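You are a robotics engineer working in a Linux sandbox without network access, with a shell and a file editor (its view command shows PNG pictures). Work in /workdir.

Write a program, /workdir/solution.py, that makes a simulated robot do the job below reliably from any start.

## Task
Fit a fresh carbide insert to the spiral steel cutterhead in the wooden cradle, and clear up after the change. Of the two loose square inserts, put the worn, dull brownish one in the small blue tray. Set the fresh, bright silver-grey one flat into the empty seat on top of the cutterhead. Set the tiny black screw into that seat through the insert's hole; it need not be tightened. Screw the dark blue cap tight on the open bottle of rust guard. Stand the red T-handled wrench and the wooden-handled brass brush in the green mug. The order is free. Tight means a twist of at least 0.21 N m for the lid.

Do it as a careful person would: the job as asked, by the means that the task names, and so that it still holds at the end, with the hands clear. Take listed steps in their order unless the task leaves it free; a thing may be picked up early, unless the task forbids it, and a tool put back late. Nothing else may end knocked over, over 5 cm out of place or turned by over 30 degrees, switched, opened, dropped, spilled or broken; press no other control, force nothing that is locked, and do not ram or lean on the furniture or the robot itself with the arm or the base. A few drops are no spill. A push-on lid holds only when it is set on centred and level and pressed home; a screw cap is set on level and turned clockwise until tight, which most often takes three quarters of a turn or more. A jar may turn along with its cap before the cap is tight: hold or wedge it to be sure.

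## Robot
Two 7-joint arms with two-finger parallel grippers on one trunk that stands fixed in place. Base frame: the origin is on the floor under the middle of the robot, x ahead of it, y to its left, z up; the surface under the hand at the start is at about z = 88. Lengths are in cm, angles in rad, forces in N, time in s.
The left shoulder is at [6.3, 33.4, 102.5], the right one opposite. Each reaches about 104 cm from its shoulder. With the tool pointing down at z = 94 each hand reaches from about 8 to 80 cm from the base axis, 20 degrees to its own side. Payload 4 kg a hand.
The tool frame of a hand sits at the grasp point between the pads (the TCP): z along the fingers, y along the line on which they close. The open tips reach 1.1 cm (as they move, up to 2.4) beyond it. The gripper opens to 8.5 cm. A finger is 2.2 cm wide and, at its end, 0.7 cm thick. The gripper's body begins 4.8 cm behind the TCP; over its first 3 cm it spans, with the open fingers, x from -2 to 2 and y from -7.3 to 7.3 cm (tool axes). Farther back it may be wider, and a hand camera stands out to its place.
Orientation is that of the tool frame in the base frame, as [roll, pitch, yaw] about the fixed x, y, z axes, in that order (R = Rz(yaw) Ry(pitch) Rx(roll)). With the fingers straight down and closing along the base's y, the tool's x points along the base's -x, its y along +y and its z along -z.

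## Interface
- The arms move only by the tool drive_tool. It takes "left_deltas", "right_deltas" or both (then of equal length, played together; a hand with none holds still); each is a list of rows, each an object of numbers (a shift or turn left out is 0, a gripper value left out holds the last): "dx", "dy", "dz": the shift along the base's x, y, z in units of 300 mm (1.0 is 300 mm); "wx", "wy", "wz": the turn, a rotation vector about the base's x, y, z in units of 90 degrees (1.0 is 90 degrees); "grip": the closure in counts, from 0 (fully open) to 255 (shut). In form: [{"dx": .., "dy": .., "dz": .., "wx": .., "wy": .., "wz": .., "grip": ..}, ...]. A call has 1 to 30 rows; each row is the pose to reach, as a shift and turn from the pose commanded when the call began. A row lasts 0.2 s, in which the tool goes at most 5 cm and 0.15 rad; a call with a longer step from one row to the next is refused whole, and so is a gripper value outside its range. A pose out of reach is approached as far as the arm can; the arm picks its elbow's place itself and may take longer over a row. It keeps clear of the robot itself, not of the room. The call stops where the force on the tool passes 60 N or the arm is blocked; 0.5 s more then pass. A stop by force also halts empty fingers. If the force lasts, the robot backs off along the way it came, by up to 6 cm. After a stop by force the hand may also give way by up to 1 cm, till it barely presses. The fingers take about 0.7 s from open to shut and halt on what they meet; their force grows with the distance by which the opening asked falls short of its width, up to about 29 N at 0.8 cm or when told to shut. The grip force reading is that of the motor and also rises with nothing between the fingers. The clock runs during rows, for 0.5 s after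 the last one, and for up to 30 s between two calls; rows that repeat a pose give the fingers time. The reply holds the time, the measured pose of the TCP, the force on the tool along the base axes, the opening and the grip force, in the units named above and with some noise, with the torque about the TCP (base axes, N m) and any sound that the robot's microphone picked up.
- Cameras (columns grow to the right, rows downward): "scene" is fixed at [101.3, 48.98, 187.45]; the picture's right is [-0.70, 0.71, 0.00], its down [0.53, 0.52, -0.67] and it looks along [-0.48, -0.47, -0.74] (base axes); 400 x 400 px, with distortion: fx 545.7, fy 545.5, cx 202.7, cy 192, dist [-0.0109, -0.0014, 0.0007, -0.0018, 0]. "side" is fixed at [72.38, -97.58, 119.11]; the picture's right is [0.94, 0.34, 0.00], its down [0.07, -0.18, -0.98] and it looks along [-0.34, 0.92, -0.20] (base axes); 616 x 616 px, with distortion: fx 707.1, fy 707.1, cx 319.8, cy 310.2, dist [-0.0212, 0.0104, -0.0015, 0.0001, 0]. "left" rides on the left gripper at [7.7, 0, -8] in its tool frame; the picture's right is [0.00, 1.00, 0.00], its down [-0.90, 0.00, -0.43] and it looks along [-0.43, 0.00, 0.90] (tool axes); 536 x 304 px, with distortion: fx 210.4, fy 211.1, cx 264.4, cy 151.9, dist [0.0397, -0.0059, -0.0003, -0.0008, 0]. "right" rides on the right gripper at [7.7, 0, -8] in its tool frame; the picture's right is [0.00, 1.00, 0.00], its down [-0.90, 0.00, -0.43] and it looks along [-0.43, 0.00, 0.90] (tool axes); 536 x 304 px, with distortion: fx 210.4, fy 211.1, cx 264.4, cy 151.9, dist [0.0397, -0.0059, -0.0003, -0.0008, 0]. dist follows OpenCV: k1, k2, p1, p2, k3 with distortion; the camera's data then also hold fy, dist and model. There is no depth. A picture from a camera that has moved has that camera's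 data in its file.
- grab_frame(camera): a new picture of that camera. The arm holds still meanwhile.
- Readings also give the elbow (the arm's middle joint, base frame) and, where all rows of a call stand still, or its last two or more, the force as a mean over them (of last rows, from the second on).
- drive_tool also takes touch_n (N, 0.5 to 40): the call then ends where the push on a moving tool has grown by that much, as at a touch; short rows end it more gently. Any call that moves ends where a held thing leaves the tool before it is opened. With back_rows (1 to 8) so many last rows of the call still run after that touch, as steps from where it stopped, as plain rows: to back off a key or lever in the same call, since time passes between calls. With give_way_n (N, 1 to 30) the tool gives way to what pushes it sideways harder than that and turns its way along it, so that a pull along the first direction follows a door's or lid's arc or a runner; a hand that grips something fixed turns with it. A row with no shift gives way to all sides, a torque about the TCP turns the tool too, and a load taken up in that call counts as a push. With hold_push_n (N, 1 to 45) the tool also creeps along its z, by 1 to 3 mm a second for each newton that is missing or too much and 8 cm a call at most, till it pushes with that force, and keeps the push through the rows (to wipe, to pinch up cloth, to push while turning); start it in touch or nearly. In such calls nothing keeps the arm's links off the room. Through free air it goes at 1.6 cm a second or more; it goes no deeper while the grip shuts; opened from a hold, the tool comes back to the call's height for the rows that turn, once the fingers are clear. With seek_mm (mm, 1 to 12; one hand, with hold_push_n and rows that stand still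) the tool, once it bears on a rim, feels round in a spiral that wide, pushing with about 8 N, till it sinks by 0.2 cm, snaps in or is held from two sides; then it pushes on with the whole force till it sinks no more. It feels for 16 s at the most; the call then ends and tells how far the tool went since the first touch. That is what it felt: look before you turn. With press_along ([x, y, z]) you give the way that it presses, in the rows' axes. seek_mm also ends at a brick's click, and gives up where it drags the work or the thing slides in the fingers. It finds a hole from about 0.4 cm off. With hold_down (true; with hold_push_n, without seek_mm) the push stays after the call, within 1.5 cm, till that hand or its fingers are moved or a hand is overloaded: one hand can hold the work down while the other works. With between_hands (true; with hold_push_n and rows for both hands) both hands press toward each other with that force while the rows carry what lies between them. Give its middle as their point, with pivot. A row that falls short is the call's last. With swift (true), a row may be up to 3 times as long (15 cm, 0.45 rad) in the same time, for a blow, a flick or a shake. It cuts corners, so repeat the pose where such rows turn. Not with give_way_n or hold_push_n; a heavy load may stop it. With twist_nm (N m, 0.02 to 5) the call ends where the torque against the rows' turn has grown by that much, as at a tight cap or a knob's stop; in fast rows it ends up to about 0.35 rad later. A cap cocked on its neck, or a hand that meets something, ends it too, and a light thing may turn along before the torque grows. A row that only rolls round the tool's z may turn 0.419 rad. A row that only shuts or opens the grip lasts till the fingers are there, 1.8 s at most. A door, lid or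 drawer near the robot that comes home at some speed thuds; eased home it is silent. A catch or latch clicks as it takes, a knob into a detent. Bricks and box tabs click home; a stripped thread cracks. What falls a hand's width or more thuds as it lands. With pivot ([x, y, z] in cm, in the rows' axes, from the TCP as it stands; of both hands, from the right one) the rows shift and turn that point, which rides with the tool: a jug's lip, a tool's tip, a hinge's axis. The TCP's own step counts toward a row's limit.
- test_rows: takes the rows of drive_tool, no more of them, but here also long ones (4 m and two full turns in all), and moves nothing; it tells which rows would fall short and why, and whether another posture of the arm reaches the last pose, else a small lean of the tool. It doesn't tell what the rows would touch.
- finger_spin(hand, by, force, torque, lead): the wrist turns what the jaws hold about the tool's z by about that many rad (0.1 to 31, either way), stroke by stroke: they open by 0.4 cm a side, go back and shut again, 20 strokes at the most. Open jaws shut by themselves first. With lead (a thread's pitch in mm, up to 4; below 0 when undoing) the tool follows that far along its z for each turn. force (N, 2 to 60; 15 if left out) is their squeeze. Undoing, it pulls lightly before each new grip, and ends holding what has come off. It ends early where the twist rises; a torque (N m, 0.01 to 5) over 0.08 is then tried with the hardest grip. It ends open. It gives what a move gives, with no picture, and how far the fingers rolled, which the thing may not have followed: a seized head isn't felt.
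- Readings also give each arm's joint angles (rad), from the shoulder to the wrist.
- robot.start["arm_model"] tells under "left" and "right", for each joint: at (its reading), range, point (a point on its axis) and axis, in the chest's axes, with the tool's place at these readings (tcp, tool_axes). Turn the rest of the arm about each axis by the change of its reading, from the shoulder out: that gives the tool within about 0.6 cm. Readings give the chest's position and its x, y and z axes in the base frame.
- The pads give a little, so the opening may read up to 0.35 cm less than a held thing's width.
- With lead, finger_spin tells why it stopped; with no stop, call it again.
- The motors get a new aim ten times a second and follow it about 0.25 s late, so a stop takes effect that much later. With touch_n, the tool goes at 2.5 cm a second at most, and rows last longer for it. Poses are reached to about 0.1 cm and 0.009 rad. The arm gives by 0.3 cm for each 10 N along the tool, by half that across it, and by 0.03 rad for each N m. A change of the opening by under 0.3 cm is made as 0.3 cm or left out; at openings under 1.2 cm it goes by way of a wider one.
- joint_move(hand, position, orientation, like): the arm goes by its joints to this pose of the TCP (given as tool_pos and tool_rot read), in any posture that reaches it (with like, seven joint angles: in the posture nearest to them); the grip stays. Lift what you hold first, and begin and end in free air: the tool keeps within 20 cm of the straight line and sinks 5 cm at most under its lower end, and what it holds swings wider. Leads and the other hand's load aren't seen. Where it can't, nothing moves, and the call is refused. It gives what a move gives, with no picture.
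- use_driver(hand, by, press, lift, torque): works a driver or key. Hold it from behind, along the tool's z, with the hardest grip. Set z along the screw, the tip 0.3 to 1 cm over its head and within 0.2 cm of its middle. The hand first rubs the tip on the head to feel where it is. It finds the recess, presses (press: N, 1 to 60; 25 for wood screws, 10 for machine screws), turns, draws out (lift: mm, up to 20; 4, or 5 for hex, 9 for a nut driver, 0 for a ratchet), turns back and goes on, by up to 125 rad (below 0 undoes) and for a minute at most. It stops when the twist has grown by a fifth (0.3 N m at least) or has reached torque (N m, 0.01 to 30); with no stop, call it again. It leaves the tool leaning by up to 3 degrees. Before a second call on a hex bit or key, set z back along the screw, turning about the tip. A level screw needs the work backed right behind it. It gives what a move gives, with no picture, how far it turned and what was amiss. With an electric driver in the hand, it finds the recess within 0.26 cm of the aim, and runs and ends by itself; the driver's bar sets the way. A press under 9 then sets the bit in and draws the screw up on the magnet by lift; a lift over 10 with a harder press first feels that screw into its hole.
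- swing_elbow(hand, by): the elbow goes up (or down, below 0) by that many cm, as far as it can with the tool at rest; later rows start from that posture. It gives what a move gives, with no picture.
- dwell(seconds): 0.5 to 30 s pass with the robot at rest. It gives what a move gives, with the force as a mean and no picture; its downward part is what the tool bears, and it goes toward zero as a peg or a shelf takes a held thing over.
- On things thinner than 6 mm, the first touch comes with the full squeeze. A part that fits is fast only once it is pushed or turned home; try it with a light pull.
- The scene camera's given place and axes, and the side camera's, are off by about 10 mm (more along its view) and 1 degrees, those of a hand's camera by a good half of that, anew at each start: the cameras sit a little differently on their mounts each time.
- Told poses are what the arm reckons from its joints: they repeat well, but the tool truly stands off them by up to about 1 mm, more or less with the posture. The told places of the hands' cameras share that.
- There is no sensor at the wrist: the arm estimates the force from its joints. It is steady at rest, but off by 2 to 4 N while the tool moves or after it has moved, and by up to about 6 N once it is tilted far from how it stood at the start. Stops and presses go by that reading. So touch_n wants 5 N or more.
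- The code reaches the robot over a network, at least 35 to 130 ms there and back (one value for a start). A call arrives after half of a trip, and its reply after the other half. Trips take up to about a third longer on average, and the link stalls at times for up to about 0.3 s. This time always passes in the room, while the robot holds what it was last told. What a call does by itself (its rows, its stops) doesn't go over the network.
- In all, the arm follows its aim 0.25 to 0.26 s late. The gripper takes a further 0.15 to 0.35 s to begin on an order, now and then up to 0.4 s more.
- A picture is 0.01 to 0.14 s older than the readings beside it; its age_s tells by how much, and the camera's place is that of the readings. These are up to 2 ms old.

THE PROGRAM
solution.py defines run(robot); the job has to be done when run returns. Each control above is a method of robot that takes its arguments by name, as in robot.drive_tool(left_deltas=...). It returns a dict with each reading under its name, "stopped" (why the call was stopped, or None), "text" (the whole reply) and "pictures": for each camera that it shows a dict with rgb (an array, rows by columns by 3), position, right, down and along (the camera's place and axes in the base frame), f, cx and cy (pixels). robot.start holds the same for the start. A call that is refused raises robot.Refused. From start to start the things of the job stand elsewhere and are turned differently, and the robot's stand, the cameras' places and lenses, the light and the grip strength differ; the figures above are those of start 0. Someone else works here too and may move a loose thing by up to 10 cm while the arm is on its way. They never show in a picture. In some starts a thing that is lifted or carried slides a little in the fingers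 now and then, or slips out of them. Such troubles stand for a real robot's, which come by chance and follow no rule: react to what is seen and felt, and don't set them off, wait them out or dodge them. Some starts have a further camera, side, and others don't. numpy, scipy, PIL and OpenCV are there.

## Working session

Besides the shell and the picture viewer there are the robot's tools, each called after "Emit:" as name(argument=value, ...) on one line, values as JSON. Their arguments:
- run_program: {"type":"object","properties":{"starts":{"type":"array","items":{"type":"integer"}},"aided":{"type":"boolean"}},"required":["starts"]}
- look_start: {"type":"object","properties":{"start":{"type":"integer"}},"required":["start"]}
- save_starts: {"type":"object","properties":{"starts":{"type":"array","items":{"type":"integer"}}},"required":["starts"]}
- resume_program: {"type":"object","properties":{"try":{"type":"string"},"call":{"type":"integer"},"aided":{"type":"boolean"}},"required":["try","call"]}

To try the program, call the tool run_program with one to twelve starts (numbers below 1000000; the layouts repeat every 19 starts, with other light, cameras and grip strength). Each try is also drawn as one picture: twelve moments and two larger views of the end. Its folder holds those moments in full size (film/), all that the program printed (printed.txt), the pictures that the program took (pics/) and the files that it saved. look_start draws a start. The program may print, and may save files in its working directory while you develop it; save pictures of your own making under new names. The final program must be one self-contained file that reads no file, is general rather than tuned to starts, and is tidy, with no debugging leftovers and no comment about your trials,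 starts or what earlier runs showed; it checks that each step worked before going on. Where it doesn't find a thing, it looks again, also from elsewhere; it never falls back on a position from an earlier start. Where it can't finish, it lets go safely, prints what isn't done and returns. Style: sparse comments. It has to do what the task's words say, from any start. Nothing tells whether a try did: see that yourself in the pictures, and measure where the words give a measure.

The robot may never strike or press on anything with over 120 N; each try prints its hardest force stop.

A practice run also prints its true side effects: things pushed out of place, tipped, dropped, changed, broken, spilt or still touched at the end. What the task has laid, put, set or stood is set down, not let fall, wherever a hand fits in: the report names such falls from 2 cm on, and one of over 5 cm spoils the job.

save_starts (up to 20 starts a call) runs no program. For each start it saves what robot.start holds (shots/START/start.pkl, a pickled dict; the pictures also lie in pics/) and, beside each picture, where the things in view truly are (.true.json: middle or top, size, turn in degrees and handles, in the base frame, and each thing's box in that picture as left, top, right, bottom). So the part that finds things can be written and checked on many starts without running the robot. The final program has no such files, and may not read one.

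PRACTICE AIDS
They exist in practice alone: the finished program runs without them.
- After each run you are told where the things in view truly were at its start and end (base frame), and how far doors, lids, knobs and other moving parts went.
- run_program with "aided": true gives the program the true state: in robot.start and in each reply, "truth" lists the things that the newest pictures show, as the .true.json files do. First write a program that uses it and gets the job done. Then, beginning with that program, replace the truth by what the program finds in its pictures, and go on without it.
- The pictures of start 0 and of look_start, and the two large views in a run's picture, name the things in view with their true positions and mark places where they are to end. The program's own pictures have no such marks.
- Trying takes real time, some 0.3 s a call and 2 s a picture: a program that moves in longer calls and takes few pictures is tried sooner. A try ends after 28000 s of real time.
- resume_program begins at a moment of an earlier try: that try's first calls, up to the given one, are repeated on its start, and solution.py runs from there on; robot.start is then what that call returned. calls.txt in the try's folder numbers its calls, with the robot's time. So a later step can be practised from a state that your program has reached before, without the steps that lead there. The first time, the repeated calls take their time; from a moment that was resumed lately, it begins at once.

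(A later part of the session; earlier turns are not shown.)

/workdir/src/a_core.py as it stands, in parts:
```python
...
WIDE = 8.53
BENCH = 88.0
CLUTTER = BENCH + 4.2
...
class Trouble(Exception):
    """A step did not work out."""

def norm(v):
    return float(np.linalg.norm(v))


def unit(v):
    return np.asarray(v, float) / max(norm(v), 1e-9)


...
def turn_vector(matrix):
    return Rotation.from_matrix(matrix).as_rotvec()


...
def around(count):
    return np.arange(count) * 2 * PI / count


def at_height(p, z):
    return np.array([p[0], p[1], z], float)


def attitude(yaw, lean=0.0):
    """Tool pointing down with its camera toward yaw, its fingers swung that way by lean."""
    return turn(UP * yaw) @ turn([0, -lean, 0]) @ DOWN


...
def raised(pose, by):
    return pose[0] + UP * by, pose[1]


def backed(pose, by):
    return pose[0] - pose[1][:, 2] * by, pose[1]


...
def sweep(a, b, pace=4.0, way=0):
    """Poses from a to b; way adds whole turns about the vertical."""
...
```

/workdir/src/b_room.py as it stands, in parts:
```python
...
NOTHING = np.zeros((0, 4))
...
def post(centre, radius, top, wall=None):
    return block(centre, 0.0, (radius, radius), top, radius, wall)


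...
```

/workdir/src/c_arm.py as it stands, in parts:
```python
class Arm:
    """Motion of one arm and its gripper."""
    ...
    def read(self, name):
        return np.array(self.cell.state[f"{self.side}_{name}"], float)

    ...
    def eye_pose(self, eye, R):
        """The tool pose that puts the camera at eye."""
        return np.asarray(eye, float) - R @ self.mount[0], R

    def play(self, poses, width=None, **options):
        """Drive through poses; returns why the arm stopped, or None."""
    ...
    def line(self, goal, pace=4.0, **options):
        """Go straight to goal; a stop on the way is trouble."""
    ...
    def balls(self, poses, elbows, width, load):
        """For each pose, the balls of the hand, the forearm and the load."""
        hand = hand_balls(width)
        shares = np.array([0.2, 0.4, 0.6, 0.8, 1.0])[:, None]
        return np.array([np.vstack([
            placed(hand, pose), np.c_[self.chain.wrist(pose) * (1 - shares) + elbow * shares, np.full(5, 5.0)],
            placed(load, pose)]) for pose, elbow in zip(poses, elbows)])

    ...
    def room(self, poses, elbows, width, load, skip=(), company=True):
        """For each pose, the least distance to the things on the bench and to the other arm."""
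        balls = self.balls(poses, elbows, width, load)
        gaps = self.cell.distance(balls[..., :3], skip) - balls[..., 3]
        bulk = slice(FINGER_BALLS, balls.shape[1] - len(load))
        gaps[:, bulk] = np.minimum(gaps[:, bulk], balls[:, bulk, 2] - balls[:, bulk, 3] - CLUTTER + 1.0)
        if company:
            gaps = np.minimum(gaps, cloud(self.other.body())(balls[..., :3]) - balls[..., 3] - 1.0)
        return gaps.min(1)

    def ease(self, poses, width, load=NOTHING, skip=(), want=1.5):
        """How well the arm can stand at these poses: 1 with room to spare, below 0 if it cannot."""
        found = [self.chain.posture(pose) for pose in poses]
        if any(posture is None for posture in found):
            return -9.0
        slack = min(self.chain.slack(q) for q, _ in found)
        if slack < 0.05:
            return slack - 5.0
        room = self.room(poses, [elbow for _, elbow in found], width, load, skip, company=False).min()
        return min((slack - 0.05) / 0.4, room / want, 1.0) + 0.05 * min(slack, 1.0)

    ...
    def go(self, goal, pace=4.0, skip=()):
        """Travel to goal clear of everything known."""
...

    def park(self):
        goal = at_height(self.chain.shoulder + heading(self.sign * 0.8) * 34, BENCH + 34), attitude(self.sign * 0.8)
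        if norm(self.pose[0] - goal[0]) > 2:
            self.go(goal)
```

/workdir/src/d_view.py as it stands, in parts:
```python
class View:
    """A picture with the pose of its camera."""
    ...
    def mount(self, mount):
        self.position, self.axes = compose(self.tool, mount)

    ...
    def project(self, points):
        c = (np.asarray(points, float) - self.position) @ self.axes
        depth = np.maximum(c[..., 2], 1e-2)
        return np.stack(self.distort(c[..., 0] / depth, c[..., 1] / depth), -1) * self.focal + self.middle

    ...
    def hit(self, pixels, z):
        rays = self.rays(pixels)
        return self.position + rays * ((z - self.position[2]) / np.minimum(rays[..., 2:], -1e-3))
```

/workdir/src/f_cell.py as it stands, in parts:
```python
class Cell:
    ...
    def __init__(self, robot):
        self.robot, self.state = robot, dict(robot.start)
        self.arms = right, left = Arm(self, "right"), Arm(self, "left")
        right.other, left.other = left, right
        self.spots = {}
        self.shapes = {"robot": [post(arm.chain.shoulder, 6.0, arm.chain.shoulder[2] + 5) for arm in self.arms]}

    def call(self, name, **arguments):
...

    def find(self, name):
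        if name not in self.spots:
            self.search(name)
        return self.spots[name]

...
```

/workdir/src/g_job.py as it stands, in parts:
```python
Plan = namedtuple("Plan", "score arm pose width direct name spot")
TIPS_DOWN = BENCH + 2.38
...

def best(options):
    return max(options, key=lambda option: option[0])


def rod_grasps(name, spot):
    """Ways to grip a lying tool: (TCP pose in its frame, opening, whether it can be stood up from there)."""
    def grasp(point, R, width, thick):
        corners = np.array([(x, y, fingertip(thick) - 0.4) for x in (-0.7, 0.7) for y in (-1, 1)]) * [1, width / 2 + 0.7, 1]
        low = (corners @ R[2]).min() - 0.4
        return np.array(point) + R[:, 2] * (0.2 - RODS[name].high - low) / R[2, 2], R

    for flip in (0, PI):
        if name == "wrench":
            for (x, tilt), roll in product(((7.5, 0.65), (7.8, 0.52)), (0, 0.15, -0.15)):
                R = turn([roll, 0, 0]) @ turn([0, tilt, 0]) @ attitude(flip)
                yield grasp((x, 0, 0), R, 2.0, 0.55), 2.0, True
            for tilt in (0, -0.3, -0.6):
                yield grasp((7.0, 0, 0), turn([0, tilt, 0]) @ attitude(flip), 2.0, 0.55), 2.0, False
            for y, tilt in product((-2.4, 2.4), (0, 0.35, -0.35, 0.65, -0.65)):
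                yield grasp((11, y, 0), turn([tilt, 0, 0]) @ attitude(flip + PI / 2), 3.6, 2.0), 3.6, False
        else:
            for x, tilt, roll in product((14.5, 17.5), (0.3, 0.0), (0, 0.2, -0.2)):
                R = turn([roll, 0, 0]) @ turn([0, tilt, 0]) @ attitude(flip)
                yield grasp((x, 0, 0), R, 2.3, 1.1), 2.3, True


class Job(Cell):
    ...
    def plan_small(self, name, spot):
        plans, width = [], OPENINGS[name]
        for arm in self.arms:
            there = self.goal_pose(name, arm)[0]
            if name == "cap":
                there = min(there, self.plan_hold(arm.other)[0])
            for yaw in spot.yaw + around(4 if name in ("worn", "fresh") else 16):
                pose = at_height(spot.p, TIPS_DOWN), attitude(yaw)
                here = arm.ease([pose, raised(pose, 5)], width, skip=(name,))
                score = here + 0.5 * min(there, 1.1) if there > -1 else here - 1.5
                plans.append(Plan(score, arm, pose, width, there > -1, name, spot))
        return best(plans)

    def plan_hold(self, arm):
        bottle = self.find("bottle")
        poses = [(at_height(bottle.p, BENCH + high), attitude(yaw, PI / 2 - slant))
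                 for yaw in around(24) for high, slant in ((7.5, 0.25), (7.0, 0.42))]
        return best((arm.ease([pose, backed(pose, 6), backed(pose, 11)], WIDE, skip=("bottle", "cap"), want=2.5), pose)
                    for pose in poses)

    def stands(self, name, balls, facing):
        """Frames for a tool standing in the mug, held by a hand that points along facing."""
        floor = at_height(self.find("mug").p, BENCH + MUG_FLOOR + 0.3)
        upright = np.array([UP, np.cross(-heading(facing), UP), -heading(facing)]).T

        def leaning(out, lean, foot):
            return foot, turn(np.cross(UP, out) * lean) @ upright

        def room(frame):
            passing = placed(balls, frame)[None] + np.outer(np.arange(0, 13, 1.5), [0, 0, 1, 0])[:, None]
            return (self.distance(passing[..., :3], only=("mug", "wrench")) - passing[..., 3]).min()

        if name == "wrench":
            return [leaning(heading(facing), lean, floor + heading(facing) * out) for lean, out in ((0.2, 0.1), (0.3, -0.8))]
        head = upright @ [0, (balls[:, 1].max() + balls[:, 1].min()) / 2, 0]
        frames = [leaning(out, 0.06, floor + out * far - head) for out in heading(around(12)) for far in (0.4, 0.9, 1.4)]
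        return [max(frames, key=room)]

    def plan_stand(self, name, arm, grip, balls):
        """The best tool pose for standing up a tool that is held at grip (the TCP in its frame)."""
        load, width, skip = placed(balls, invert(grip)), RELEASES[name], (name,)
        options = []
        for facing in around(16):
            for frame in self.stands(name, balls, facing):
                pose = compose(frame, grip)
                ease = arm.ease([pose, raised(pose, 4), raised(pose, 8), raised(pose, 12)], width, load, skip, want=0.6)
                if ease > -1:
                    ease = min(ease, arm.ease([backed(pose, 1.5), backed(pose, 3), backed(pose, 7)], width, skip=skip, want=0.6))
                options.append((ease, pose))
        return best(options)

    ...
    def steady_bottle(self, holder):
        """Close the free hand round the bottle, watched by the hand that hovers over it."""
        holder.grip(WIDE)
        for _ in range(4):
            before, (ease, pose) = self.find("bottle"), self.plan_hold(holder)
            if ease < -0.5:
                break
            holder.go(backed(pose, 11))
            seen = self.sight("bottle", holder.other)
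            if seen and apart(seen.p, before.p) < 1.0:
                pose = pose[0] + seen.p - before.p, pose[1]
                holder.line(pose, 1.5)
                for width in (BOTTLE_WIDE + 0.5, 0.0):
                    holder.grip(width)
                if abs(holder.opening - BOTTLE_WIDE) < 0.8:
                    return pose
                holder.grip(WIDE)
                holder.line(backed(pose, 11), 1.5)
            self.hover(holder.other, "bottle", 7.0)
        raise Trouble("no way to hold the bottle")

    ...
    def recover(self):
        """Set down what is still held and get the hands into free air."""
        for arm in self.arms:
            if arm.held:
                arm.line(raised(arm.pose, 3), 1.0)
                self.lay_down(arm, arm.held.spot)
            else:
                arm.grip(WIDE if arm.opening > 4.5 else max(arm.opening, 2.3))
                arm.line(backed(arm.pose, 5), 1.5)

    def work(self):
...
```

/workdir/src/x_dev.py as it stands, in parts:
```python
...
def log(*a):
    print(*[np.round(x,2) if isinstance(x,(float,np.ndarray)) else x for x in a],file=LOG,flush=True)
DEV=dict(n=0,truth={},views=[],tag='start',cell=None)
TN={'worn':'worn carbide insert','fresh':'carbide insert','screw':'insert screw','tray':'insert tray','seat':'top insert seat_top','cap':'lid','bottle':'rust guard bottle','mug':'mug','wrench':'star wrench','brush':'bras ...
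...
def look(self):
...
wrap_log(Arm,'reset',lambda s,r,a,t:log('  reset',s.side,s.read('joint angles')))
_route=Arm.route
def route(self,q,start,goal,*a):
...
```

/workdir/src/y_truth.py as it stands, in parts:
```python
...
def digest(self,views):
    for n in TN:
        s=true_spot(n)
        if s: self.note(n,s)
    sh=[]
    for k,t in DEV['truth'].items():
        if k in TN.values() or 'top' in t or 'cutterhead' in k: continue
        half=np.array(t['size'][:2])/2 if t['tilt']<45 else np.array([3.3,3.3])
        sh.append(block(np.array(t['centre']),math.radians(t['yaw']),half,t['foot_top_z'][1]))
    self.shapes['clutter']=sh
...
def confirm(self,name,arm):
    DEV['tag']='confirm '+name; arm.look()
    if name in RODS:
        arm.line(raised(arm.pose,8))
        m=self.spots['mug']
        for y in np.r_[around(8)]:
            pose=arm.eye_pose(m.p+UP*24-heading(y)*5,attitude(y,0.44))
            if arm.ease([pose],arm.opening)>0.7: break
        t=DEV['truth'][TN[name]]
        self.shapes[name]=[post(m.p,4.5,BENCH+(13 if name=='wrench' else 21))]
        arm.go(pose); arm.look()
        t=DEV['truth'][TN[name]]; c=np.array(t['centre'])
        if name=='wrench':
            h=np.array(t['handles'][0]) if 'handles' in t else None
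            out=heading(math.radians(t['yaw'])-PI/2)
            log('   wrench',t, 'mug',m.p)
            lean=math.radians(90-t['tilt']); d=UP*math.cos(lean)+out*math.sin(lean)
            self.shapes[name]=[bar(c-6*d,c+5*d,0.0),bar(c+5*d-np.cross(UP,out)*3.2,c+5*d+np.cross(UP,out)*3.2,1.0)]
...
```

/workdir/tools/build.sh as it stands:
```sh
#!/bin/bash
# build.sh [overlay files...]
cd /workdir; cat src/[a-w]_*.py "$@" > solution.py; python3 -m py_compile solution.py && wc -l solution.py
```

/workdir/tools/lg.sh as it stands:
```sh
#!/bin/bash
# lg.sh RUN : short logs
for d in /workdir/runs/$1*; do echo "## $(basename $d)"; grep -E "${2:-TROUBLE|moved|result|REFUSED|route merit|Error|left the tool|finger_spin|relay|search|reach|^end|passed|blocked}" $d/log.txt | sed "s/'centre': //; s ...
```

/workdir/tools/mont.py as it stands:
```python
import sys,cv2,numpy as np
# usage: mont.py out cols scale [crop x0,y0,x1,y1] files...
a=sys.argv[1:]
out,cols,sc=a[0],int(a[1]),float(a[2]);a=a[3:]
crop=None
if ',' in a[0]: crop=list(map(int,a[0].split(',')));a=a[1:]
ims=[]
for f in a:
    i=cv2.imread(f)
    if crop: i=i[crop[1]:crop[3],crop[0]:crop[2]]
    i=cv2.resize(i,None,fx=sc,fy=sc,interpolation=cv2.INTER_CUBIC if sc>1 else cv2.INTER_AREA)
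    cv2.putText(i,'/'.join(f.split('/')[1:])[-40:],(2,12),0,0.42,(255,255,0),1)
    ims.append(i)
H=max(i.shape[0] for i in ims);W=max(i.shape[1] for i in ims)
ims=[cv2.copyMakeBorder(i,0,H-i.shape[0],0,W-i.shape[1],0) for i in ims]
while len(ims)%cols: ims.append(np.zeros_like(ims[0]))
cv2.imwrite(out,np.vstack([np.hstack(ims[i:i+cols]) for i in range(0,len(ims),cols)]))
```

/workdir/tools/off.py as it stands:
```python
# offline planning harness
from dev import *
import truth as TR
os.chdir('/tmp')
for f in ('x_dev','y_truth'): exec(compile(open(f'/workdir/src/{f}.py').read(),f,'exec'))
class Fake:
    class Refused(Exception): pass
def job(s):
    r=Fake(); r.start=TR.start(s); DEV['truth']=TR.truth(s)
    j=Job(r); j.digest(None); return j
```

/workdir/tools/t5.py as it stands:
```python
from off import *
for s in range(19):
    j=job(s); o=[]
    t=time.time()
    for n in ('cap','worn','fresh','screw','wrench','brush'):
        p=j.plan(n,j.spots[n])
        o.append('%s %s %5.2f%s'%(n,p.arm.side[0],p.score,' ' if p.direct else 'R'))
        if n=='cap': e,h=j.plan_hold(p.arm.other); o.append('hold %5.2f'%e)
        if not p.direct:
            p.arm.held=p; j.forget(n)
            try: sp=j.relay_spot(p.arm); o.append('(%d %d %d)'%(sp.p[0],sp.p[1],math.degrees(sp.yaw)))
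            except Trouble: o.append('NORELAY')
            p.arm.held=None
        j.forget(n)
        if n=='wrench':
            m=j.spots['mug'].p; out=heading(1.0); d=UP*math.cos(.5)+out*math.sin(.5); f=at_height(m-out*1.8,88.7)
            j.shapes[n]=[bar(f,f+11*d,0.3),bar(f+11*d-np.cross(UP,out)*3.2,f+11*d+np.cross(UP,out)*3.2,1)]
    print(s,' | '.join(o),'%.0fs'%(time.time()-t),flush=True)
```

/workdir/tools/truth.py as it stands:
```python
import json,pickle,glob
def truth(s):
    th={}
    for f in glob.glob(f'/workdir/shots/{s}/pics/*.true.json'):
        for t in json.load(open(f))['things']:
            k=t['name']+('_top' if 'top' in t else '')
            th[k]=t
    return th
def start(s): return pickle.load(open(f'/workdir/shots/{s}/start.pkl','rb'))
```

```bash
cd /workdir; tools/lg.sh 019 | grep -v "reach'\]\|REFUSEDX" | head -120; grep -A22 "step fresh" runs/019_start3/log.txt | cut -c1-170 | head -40
```

```text
## 019_start1
   # 60 finger_spin 147.9 [fingers rolled: 6.51, strokes: 5, stopped: the twist at the wrist rose to the torque asked for]
   result cap {[44.6, -24.7, 103.8], yaw: -64.0, tilt: 0, z: [103.0, 104.6]}
   result worn {[34.5, -3.1, 88.5], yaw: -155.0, tilt: 0, z: [88.4, 88.6]}
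   result fresh {[53.1, 12.0, 95.4], yaw: 161.0, tilt: 0, z: [95.2, 95.5]}
   result screw {[52.9, 12.0, 95.6], yaw: -86.0, tilt: 0, z: [95.2, 96.0]}
  route merit right -99.0 [ 34.5  40.4 110.5] yaw -135 lean 49 -> [ 32.  50. 111.] yaw -45 lean 25
  route merit right -99.0 [ 43.2 -40.6 124. ] yaw -11 lean 0 -> [ 32.  50. 111.] yaw -45 lean 25
   # 162 drive_tool 319.5 [right hand out of reach, approached as far as the arm can: row 3 (row 3: joint 6 at its end (1 is at the shoulder); short by 0.7 cm and 0.0 rad
    r=f(self,*a); log(   result,DEV[cur],tell(DEV[cur])); return r
<run_path>.Trouble: right arm: out of reach
end # 162 t 319.5 cpu 2.92 views 50
## 019_start2
   # 59 finger_spin 129.1 [fingers rolled: 4.555, strokes: 4, stopped: the twist at the wrist rose to the torque asked for]
   result cap {[26.3, -17.6, 103.9], yaw: -112.0, tilt: 0, z: [103.1, 104.7]}
   result worn {[52.1, -3.2, 88.5], yaw: 179.0, tilt: 0, z: [88.4, 88.6]}
   result fresh {[53.1, 22.0, 95.4], yaw: 71.0, tilt: 0, z: [95.2, 95.5]}
   result screw {[52.9, 22.0, 95.6], yaw: 4.0, tilt: 0, z: [95.2, 96.0]}
  relay [69.   -9.   88.97] 90.0 cpu 2.59
   result wrench {[33.2, 12.4, 94.9], yaw: 133.0, tilt: 46, z: [89.8, 99.9]}
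   !! moved star wrench [33.2, 12.4, 94.9] -> [33.8, 12.7, 94.3] yaw 133.0 137.0 tilt 58
   result brush {[32.1, 13.4, 98.7], yaw: -18.0, tilt: 90, z: [88.7, 108.7]}
end # 202 t 365.0 cpu 7.5 views 60
## 019_start3
   # 61 finger_spin 134.8 [fingers rolled: 4.049, strokes: 4, stopped: the twist at the wrist rose to the torque asked for]
   result cap {[37.4, -47.3, 103.9], yaw: 0.0, tilt: 0, z: [103.1, 104.7]}
   result worn {[48.4, -15.1, 88.5], yaw: 179.0, tilt: 0, z: [88.4, 88.6]}
   # 106 drive_tool 212.0 [stopped in row 4 (right hand): the held thing left the tool; the commanded pose is now the measured one]
  TROUBLE in take the fresh slipped out
   result wrench {[34.8, 27.5, 94.9], yaw: 109.0, tilt: 46, z: [89.8, 99.9]}
  route merit left -0.29 [60.5 12.  94. ] yaw -85 lean 21 -> [ 32.5  28.3 116.3] yaw -122 lean 70
   !! moved star wrench [34.8, 27.5, 94.9] -> [35.4, 27.5, 94.3] yaw 109.0 111.0 tilt 58
  route merit left -1.48 [ 28.8  23.  114.6] yaw -123 lean 70 -> [ 25.8  27.5 111. ] yaw 0 lean 25
   result brush {[34.3, 28.8, 98.7], yaw: 141.0, tilt: 90, z: [88.7, 108.7]}
  search fresh {[46.3, -25.6, 88.1], yaw: 54.0, tilt: 0, z: [88.0, 88.2]}
   result fresh {[53.1, 7.0, 95.4], yaw: 162.0, tilt: 0, z: [95.2, 95.5]}
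   result screw {[52.9, 7.0, 95.6], yaw: 71.0, tilt: 0, z: [95.2, 96.0]}
end # 223 t 418.7 cpu 5.14 views 62
## 019_start4
   # 59 finger_spin 141.0 [fingers rolled: 7.994, strokes: 4]
   # 60 finger_spin 156.1 [fingers rolled: 0.716, strokes: 2, stopped: the twist at the wrist rose to the torque asked for]
   result cap {[22.4, -30.3, 103.8], yaw: -160.0, tilt: 0, z: [103.0, 104.6]}
   # 78 drive_tool 191.6 [stopped in row 4 (right hand): the held thing left the tool; the commanded pose is now the measured one]
   result worn {[25.0, 3.7, 88.5], yaw: -71.0, tilt: 0, z: [88.4, 88.6]}
   result fresh {[48.2, 17.0, 95.4], yaw: -109.0, tilt: 0, z: [95.2, 95.5]}
   result screw {[48.0, 17.0, 95.6], yaw: -114.0, tilt: 0, z: [95.2, 96.0]}
  route merit right -99.0 [ 29.2  43.1 111.2] yaw 75 lean 43 -> [ 23.9  54.1 111. ] yaw -45 lean 25
  route merit right -99.0 [ 43.3 -40.6 124. ] yaw -12 lean 0 -> [ 23.9  54.1 111. ] yaw -45 lean 25
   # 159 drive_tool 317.8 [right hand out of reach, approached as far as the arm can: row 3 (row 3: joint 6 at its end (1 is at the shoulder); short by 0.7 cm and 0.0 rad
    r=f(self,*a); log(   result,DEV[cur],tell(DEV[cur])); return r
<run_path>.Trouble: right arm: out of reach
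end # 159 t 317.8 cpu 2.75 views 48
## 019_start5
KeyError: tilt
end # 34 t 65.0 cpu 0.72 views 12
## 019_start6
  route merit left -4.14 [ 29.6  57.3 122. ] yaw 46 lean 0 -> [ 33.2 -18.6  99.5] yaw 0 lean 66
  route merit left -4.23 [ 43.2  40.6 124. ] yaw 11 lean 0 -> [ 33.2 -18.6  99.5] yaw 0 lean 66
  TROUBLE in steady_bottle the left arm finds no way there
   # 57 drive_tool 103.8 [left hand out of reach, approached as far as the arm can: row 3 (row 3: joint 6 at its end (1 is at the shoulder); short by 0.7 cm and 0.0 rad)]
    r=f(self,*a); log(   result,DEV[cur],tell(DEV[cur])); return r
<run_path>.Trouble: left arm: out of reach
end # 57 t 103.8 cpu 1.58 views 16
== step fresh #87 t 176.5
  plan fresh right 1.49 True [ 46.1 -25.9  90.4] yaw 144 lean 0 cpu 0.07
   # 94 drive_tool 187.7 ['stopped in row 9 (right hand): touch']
  feel True right #94 t 187.7 [ 46.14 -25.87  90.41] F [-0.5  0.5  0.7] open 2.28 0.0
   # 106 drive_tool 212.0 ['stopped in row 4 (right hand): the held thing left the tool; the commanded pose is now the measured one']
  squeezed right #108 t 215.3 [ 46.21 -25.9   90.64] F [0.7 1.1 4.9] open 1.4 0.8
  in hand fresh [0.   0.52 4.97] tilt 0 open 1.36 0.0
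  TROUBLE in take the fresh slipped out
== step wrench #114 t 222.4
  plan wrench right 1.05 True [ 73.4 -15.7  90.6] yaw -21 lean 37 cpu 0.21
  in hand wrench off [-0.08  0.09  0.03] tilt 1 open 0.52
  took right #125 t 239.4 [ 73.41 -15.67  93.59] F [ 0.4  0.6 -2.3] open 0.52 23.0
  in hand wrench off [-0.08  0.09  0.03] tilt 1 open 0.52
  in hand wrench off [-0.1  -0.01  0.04] tilt 78 open 0.52
   # 131 drive_tool 255.4 ['stopped in row 29 (right hand): touch']
  feel True right #131 t 255.4 [34.4  27.48 97.73] F [-0.1  1.5 -1.7] open 0.52 22.9
   wrench {'name': 'star wrench', 'centre': [34.8, 27.5, 94.9], 'size': [8.0, 12.0, 2.0], 'yaw': 109.0, 'tilt': 46, 'foot_top_z': [89.8, 99.9]} mug [34.36 27.45 97.5 ]
   result wrench {'centre': [34.8, 27.5, 94.9], 'yaw': 109.0, 'tilt': 46, 'foot_top_z': [89.8, 99.9]}
== step brush #137 t 266.2
  plan brush left 0.34 True [60.5 12.  91. ] yaw -85 lean 21 cpu 1.41
  in hand brush off [ 0.   -0.    0.05] tilt 80 open 1.2
  took left #147 t 285.1 [60.54 11.96 93.99] F [ 0.1 -1.5 -1.2] open 1.2 24.5
  in hand brush off [ 0.   -0.    0.05] tilt 80 open 1.2
--
== step fresh #161 t 315.7
  search fresh {'centre': [46.3, -25.6, 88.1], 'yaw': 54.0, 'tilt': 0, 'foot_top_z': [88.0, 88.2]}
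  plan fresh right 1.39 True [ 46.3 -25.6  90.4] yaw 144 lean 0 cpu 0.2
   # 174 drive_tool 336.6 ['stopped in row 9 (right hand): touch']
  feel True right #174 t 336.6 [ 46.32 -25.58  90.42] F [0.4 0.9 0.5] open 2.28 0.1
  squeezed right #188 t 361.1 [ 46.4  -25.6   90.44] F [ 1.  -0.1  5.1] open 1.48 22.9
  in hand fresh [ 0.08 -0.04  2.28] tilt 0 open 1.48 23.3
  took right #190 t 363.1 [ 46.19 -25.52  93.08] F [ 0.6  1.8 -0.9] open 1.48 23.3
  in hand fresh [ 0.11 -0.07  2.29] tilt 0 open 1.48 22.7
   # 198 drive_tool 378.0 ['stopped in row 11 (right hand): touch']
  feel True right #198 t 378.0 [53.08  7.09 97.85] F [-0.1  1.5  0. ] open 1.48 23.3
   result fresh {'centre': [53.1, 7.0, 95.4], 'yaw': 162.0, 'tilt': 0, 'foot_top_z': [95.2, 95.5]}
== step screw #201 t 381.7
  plan screw left 1.55 True [44.  15.2 90.4] yaw 19 lean 0 cpu 0.14
  squeezed left #210 t 399.6 [44.04 15.16 90.61] F [ 1.6 -1.9  0.6] open 0.92 2.4
  in hand screw [-0.03  0.    2.24] tilt 1 open 0.92 2.9
```

```bash
cd /workdir; cat > tools/t7.py <<'E'
from off import *
for s in (0,1,2):
    st_=TR.start(s); v=View(st_['pictures']['scene'])
    print(st_['pictures'].keys(), v.position)
v=View(TR.start(0)['pictures']['scene'])
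for z in (72,74,76): print(z,v.hit([327,168],z),v.hit([216,137],z))
print(v.project([[0,0,74],[0,0,130],[-8,0,74],[-8,0,130]]))
E
cd tools; python3 t7.py; cd ..; python3 tools/mont.py view/a.png 3 1 runs/019_start2/film/*11*.png runs/019_start3/film/*11*.png start0/pics/000_side.png 2>&1 | tail -2; ls runs/019_start2/film
```

```text
dict_keys(['scene', 'right', 'left', 'side']) [101.3   48.98 187.45]
dict_keys(['scene', 'right', 'left', 'side']) [102.6  -47.1  164.85]
dict_keys(['scene', 'right', 'left', 'side']) [ 25.87 111.15 165.43]
72 [-6.77  -5.193 72.   ] [  6.518 -38.353  72.   ]
74 [-4.897 -4.255 74.   ] [  8.159 -36.84   74.   ]
76 [-3.025 -3.316 76.   ] [  9.801 -35.327  76.   ]
[[329.068 184.068]
 [374.215   1.864]
 [345.125 169.881]
 [394.267 -11.175]]
00_0s.png
01_25s.png
02_43s.png
03_62s.png
04_86s.png
05_129s.png
06_160s.png
07_191s.png
08_227s.png
09_273s.png
10_322s.png
11_365s.png
```

View /workdir/view/a.png

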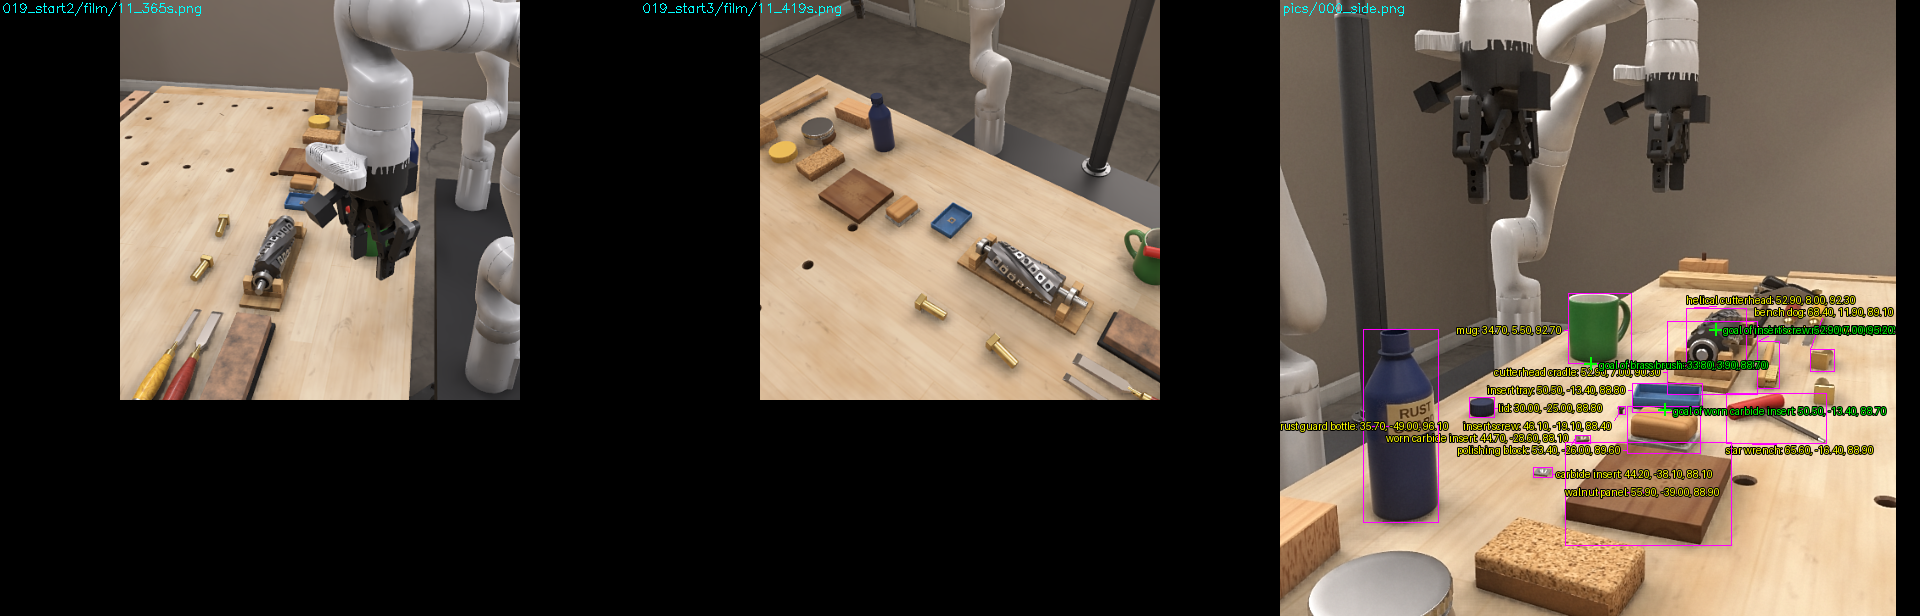

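```bash
cd /workdir; python3 - <<'E'
p='/workdir/src/f_cell.py'; s=open(p).read()
s=s.replace("""        self.shapes = {"robot": [post(arm.chain.shoulder, 6.0, arm.chain.shoulder[2] + 5) for arm in self.arms]}
""","""        self.shapes = {"robot": [post(np.array([-6.0, 0, 0]), 4.0, 250),
                                 *(post(arm.chain.shoulder, 6.0, arm.chain.shoulder[2] + 5) for arm in self.arms)]}
""")
s=s.replace("""    def find(self, name):""","""    def look_at(self, point, far, arm=None, unlike=()):
        \"\"\"A picture of point from about this far, from above and from a side other than those in unlike.\"\"\"
        options = []
        for each in [arm] if arm else [each for each in self.arms if not each.held]:
            here = each.pose
            for yaw, lean in product(around(12), (0.15, 0.45, 0.8)):
                R = attitude(yaw, lean)
                gaze = R @ each.mount[1] @ unit([0, -0.15, 1])
                pose = each.eye_pose(point - gaze * far, R)
                cost = norm(pose[0] - here[0]) / 150 + norm(turn_vector(R @ here[1].T)) / 12 + 0.2 * abs(lean - 0.3)
                cost += sum(max(0.0, 0.6 - norm(unit(point - view.position) - gaze)) for view in unlike)
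                options.append((min(each.ease([pose], each.opening, each.load, want=2.5), 1.0) - cost, each, pose))
        score, arm, pose = best(options)
        if score < -1.5:
            raise Trouble("no way to look there")
        arm.other.make_way()
        arm.go(pose)
        return arm.look()

    def find(self, name):""")
open(p,'w').write(s)

p='/workdir/src/c_arm.py'; s=open(p).read()
s=s.replace("balls[:, bulk, 2] - balls[:, bulk, 3] - CLUTTER + 1.0)","3 * (balls[:, bulk, 2] - balls[:, bulk, 3] - CLUTTER + 1.0))")
s=s.replace("skip=(), want=1.5):","skip=(), want=1.5, company=False):").replace("skip, company=False).min()","skip, company).min()")
s=s.replace("""    def park(self):""","""    def make_way(self):
        if not self.held:
            self.park()

    def park(self):""")
open(p,'w').write(s)

p='/workdir/src/a_core.py'; s=open(p).read()
s=s.replace("""def norm(v):""","""def best(options):
    return max(options, key=lambda option: option[0])


def norm(v):""")
open(p,'w').write(s)

p='/workdir/src/g_job.py'; s=open(p).read()
s=s.replace("""def best(options):
    return max(options, key=lambda option: option[0])


""","")
s=s.replace("def plan_hold(self, arm):","def plan_hold(self, arm, company=False):")
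s=s.replace("""        return best((arm.ease([pose, backed(pose, 6), backed(pose, 11)], WIDE, skip=("bottle", "cap"), want=2.5), pose)
                    for pose in poses)""","""        return best((arm.ease([pose, backed(pose, 6), backed(pose, 11)], WIDE, NOTHING, ("bottle", "cap"), 3.0, company), pose)
                    for pose in poses)""")
s=s.replace("self.find(\"bottle\"), self.plan_hold(holder)","self.find(\"bottle\"), self.plan_hold(holder, company=True)")
s=s.replace("((0.2, 0.1), (0.3, -0.8))","((0.08, 1.35),)")
s=s.replace("""                ease = arm.ease([pose, raised(pose, 4), raised(pose, 8), raised(pose, 12)], width, load, skip, want=0.6)""","""                ease = arm.ease([pose, raised(pose, 4), raised(pose, 8), raised(pose, 12)], width, load, skip, want=want)""").replace("width, skip=skip, want=0.6))","width, skip=skip, want=want))")
s=s.replace("""RELEASES[name], (name,)
""","""RELEASES[name], (name,)
        want = 0.25 if name == "wrench" else 0.7
""")
s=s.replace("((7.5, 0.65), (7.8, 0.52))","((7.6, 0.68), (7.85, 0.56))")
s=s.replace("""            else:
                arm.grip(WIDE if arm.opening > 4.5 else max(arm.opening, 2.3))
                arm.line(backed(arm.pose, 5), 1.5)""","""            elif arm.pose[0][2] < BENCH + 22:
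                arm.grip(WIDE if arm.opening > 4.5 else max(arm.opening, 2.3))
                arm.play(sweep(arm.pose, backed(arm.pose, 5), 1.5))""")
open(p,'w').write(s)

p='/workdir/src/y_truth.py'; s=open(p).read()
s=s.replace("or 'cutterhead' in k: continue","or 'cutterhead' in k or 'tilt' not in t: continue")
a=s.index("        arm.line(raised(arm.pose,8))"); b=s.index("        t=DEV['truth'][TN[name]]; c=np")
s=s[:a]+"""        m=self.spots['mug']
        self.shapes[name]=[post(m.p,4.5,BENCH+(13 if name=='wrench' else 21))]
        v=self.look_at(m.p,22 if name=='wrench' else 30)
"""+s[b:]
open(p,'w').write(s)
p='/workdir/src/x_dev.py'; s=open(p).read()
s=s.replace("_route=Arm.route","""_grip=Arm.grip
def grip(self,width,rows=1,**k):
    _grip(self,width,rows,**k)
    if rows==4 and (width<1.7 and DEV['cur']!='screw' or width<1.2): log('    squeeze',width,self.opening,self.squeeze,self.pose[0][2])
Arm.grip=grip
_route=Arm.route""")
open(p,'w').write(s)
E
cd tools; python3 t5.py | cut -c1-175; ./build.sh src/x_dev.py src/y_truth.py
```

```text
0 cap r  0.98  | hold  1.05 | worn r  1.55  | fresh r  1.53  | screw r  1.53  | wrench r  1.03  | brush l -0.11  1s
1 cap r  1.11  | hold  1.04 | worn l  1.55  | fresh l  1.56  | screw r  1.28  | wrench r  0.98  | brush l  0.30  1s
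2 cap r  1.06  | hold  1.03 | worn r  0.60  | fresh l  1.56  | screw l  1.51  | wrench l -0.45R | (69 -6 90) | brush l -0.11  3s
3 cap r  0.98  | hold  1.05 | worn r  1.39  | fresh r  1.49  | screw l  1.55  | wrench r  1.05  | brush l  0.05  1s
4 cap r  1.03  | hold  1.03 | worn r  1.56  | fresh r  1.24  | screw r  1.25  | wrench r  1.03  | brush l  0.30  1s
5 cap r  0.91  | hold  1.04 | worn r  1.55  | fresh r  1.55  | screw r  1.19  | wrench r -0.45R | (69 -30 90) | brush l  0.05  3s
6 cap r  1.11  | hold  1.03 | worn l  0.38  | fresh l  1.40  | screw l  1.56  | wrench r  1.04  | brush l  0.05  1s
7 cap l  1.26  | hold  0.71 | worn r  1.55  | fresh l  1.54  | screw r  1.15  | wrench r -0.45R | (66 -3 225) | brush l -0.11  4s
8 cap l  1.29  | hold  0.51 | worn r  0.68  | fresh r  1.54  | screw l  1.06  | wrench r  1.03  | brush l  0.29  1s
9 cap r  0.98  | hold  1.04 | worn l -0.58  | fresh l  1.07  | screw l  1.55  | wrench r -0.45R | (66 -21 135) | brush l  0.05  3s
10 cap l  1.32  | hold  0.56 | worn r  1.55  | fresh r  1.54  | screw r  1.54  | wrench r  1.04  | brush l  0.21  1s
11 cap r  1.03  | hold  1.04 | worn r  1.56  | fresh l  1.56  | screw l  1.56  | wrench r  1.05  | brush l  0.05  1s
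12 cap r  1.11  | hold  1.04 | worn r  1.34  | fresh l  1.55  | screw l  1.55  | wrench r  1.05  | brush l  0.00  1s
13 cap r  0.98  | hold  1.04 | worn r  1.54  | fresh l  1.56  | screw l  1.55  | wrench r -0.45R | (69 -21 90) | brush l  0.05  3s
14 cap r  0.98  | hold  1.05 | worn l  0.79  | fresh r  1.23  | screw l  1.56  | wrench r  0.36  | brush l  0.05  1s
15 cap r  1.11  | hold  1.04 | worn l  1.12  | fresh l  1.56  | screw l  1.56  | wrench r -0.45R | (63 -18 90) | brush l  0.30  3s
16 cap r  0.97  | hold  1.05 | worn l  1.56  | fresh l  1.55  | screw l  1.56  | wrench l  0.84  | brush l  0.02  1s
17 cap r  1.42  | hold  1.04 | worn r  1.57  | fresh r -1.12R | (42 -24 -131) | screw l  1.33  | wrench r -0.46R | (69 -24 90) | brush l  0.04  3s
18 cap l  1.22  | hold  1.02 | worn r  1.08  | fresh l  1.56  | screw r  0.97  | wrench r -0.45R | (63 -18 90) | brush l -0.11  3s
1164 solution.py
```

```bash
cd /workdir; python3 - <<'E'
p='/workdir/src/g_job.py'; s=open(p).read()
a=s.index("            for yaw in spot.yaw + around(4 if"); b=s.index("        return best(plans)\n\n    def plan_hold")
s=s[:a]+'''            for yaw, lean in product(spot.yaw + around(4 if name in ("worn", "fresh") else 16), (0, 0.22, -0.22, 0.42, -0.42)):
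                R = attitude(yaw, lean)
                corner = R @ [-0.6 * np.sign(lean), 0, TIPS_DOWN - BENCH - 0.5]
                pose = at_height(spot.p, BENCH + 0.5) - corner, R
                here = arm.ease([pose, backed(pose, 3), raised(backed(pose, 3), 2.5)], width, skip=(name,))
                direct = there > -1 and not lean
                score = here + 0.5 * min(there, 1.1) if direct else min(here, 0.6) - 0.3 - 0.3 * abs(lean) - (there < -1)
                plans.append(Plan(score, arm, pose, width, direct, name, spot))
'''+s[b:]
open(p,'w').write(s)
E
cd tools; python3 t5.py | grep -n "R " | cut -c1-195; ./build.sh src/x_dev.py src/y_truth.py
```

```text
3:2 cap r  1.06  | hold  1.03 | worn r  0.60  | fresh l  1.56  | screw l  1.51  | wrench l -0.45R | (69 -6 90) | brush l -0.11  4s
6:5 cap r  0.91  | hold  1.04 | worn r  1.55  | fresh r  1.55  | screw r  1.19  | wrench r -0.45R | (69 -30 90) | brush l  0.05  3s
8:7 cap l  1.26  | hold  0.71 | worn r  1.55  | fresh l  1.54  | screw r  1.15  | wrench r -0.45R | (66 -3 225) | brush l -0.11  4s
10:9 cap r  0.98  | hold  1.04 | worn l  0.17R | (30 -24 76) | fresh l  1.07  | screw l  1.55  | wrench r -0.45R | (66 -21 135) | brush l  0.05  4s
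14:13 cap r  0.98  | hold  1.04 | worn r  1.54  | fresh l  1.56  | screw l  1.55  | wrench r -0.45R | (69 -21 90) | brush l  0.05  4s
16:15 cap r  1.11  | hold  1.04 | worn l  1.12  | fresh l  1.56  | screw l  1.56  | wrench r -0.45R | (63 -18 90) | brush l  0.30  4s
18:17 cap r  1.42  | hold  1.04 | worn r  1.57  | fresh l -0.20R | (42 -24 -131) | screw l  1.33  | wrench r -0.46R | (69 -24 90) | brush l  0.04  4s
19:18 cap l  1.22  | hold  1.02 | worn r  1.08  | fresh l  1.56  | screw r  0.97  | wrench r -0.45R | (63 -18 90) | brush l -0.11  4s
1167 solution.py
```

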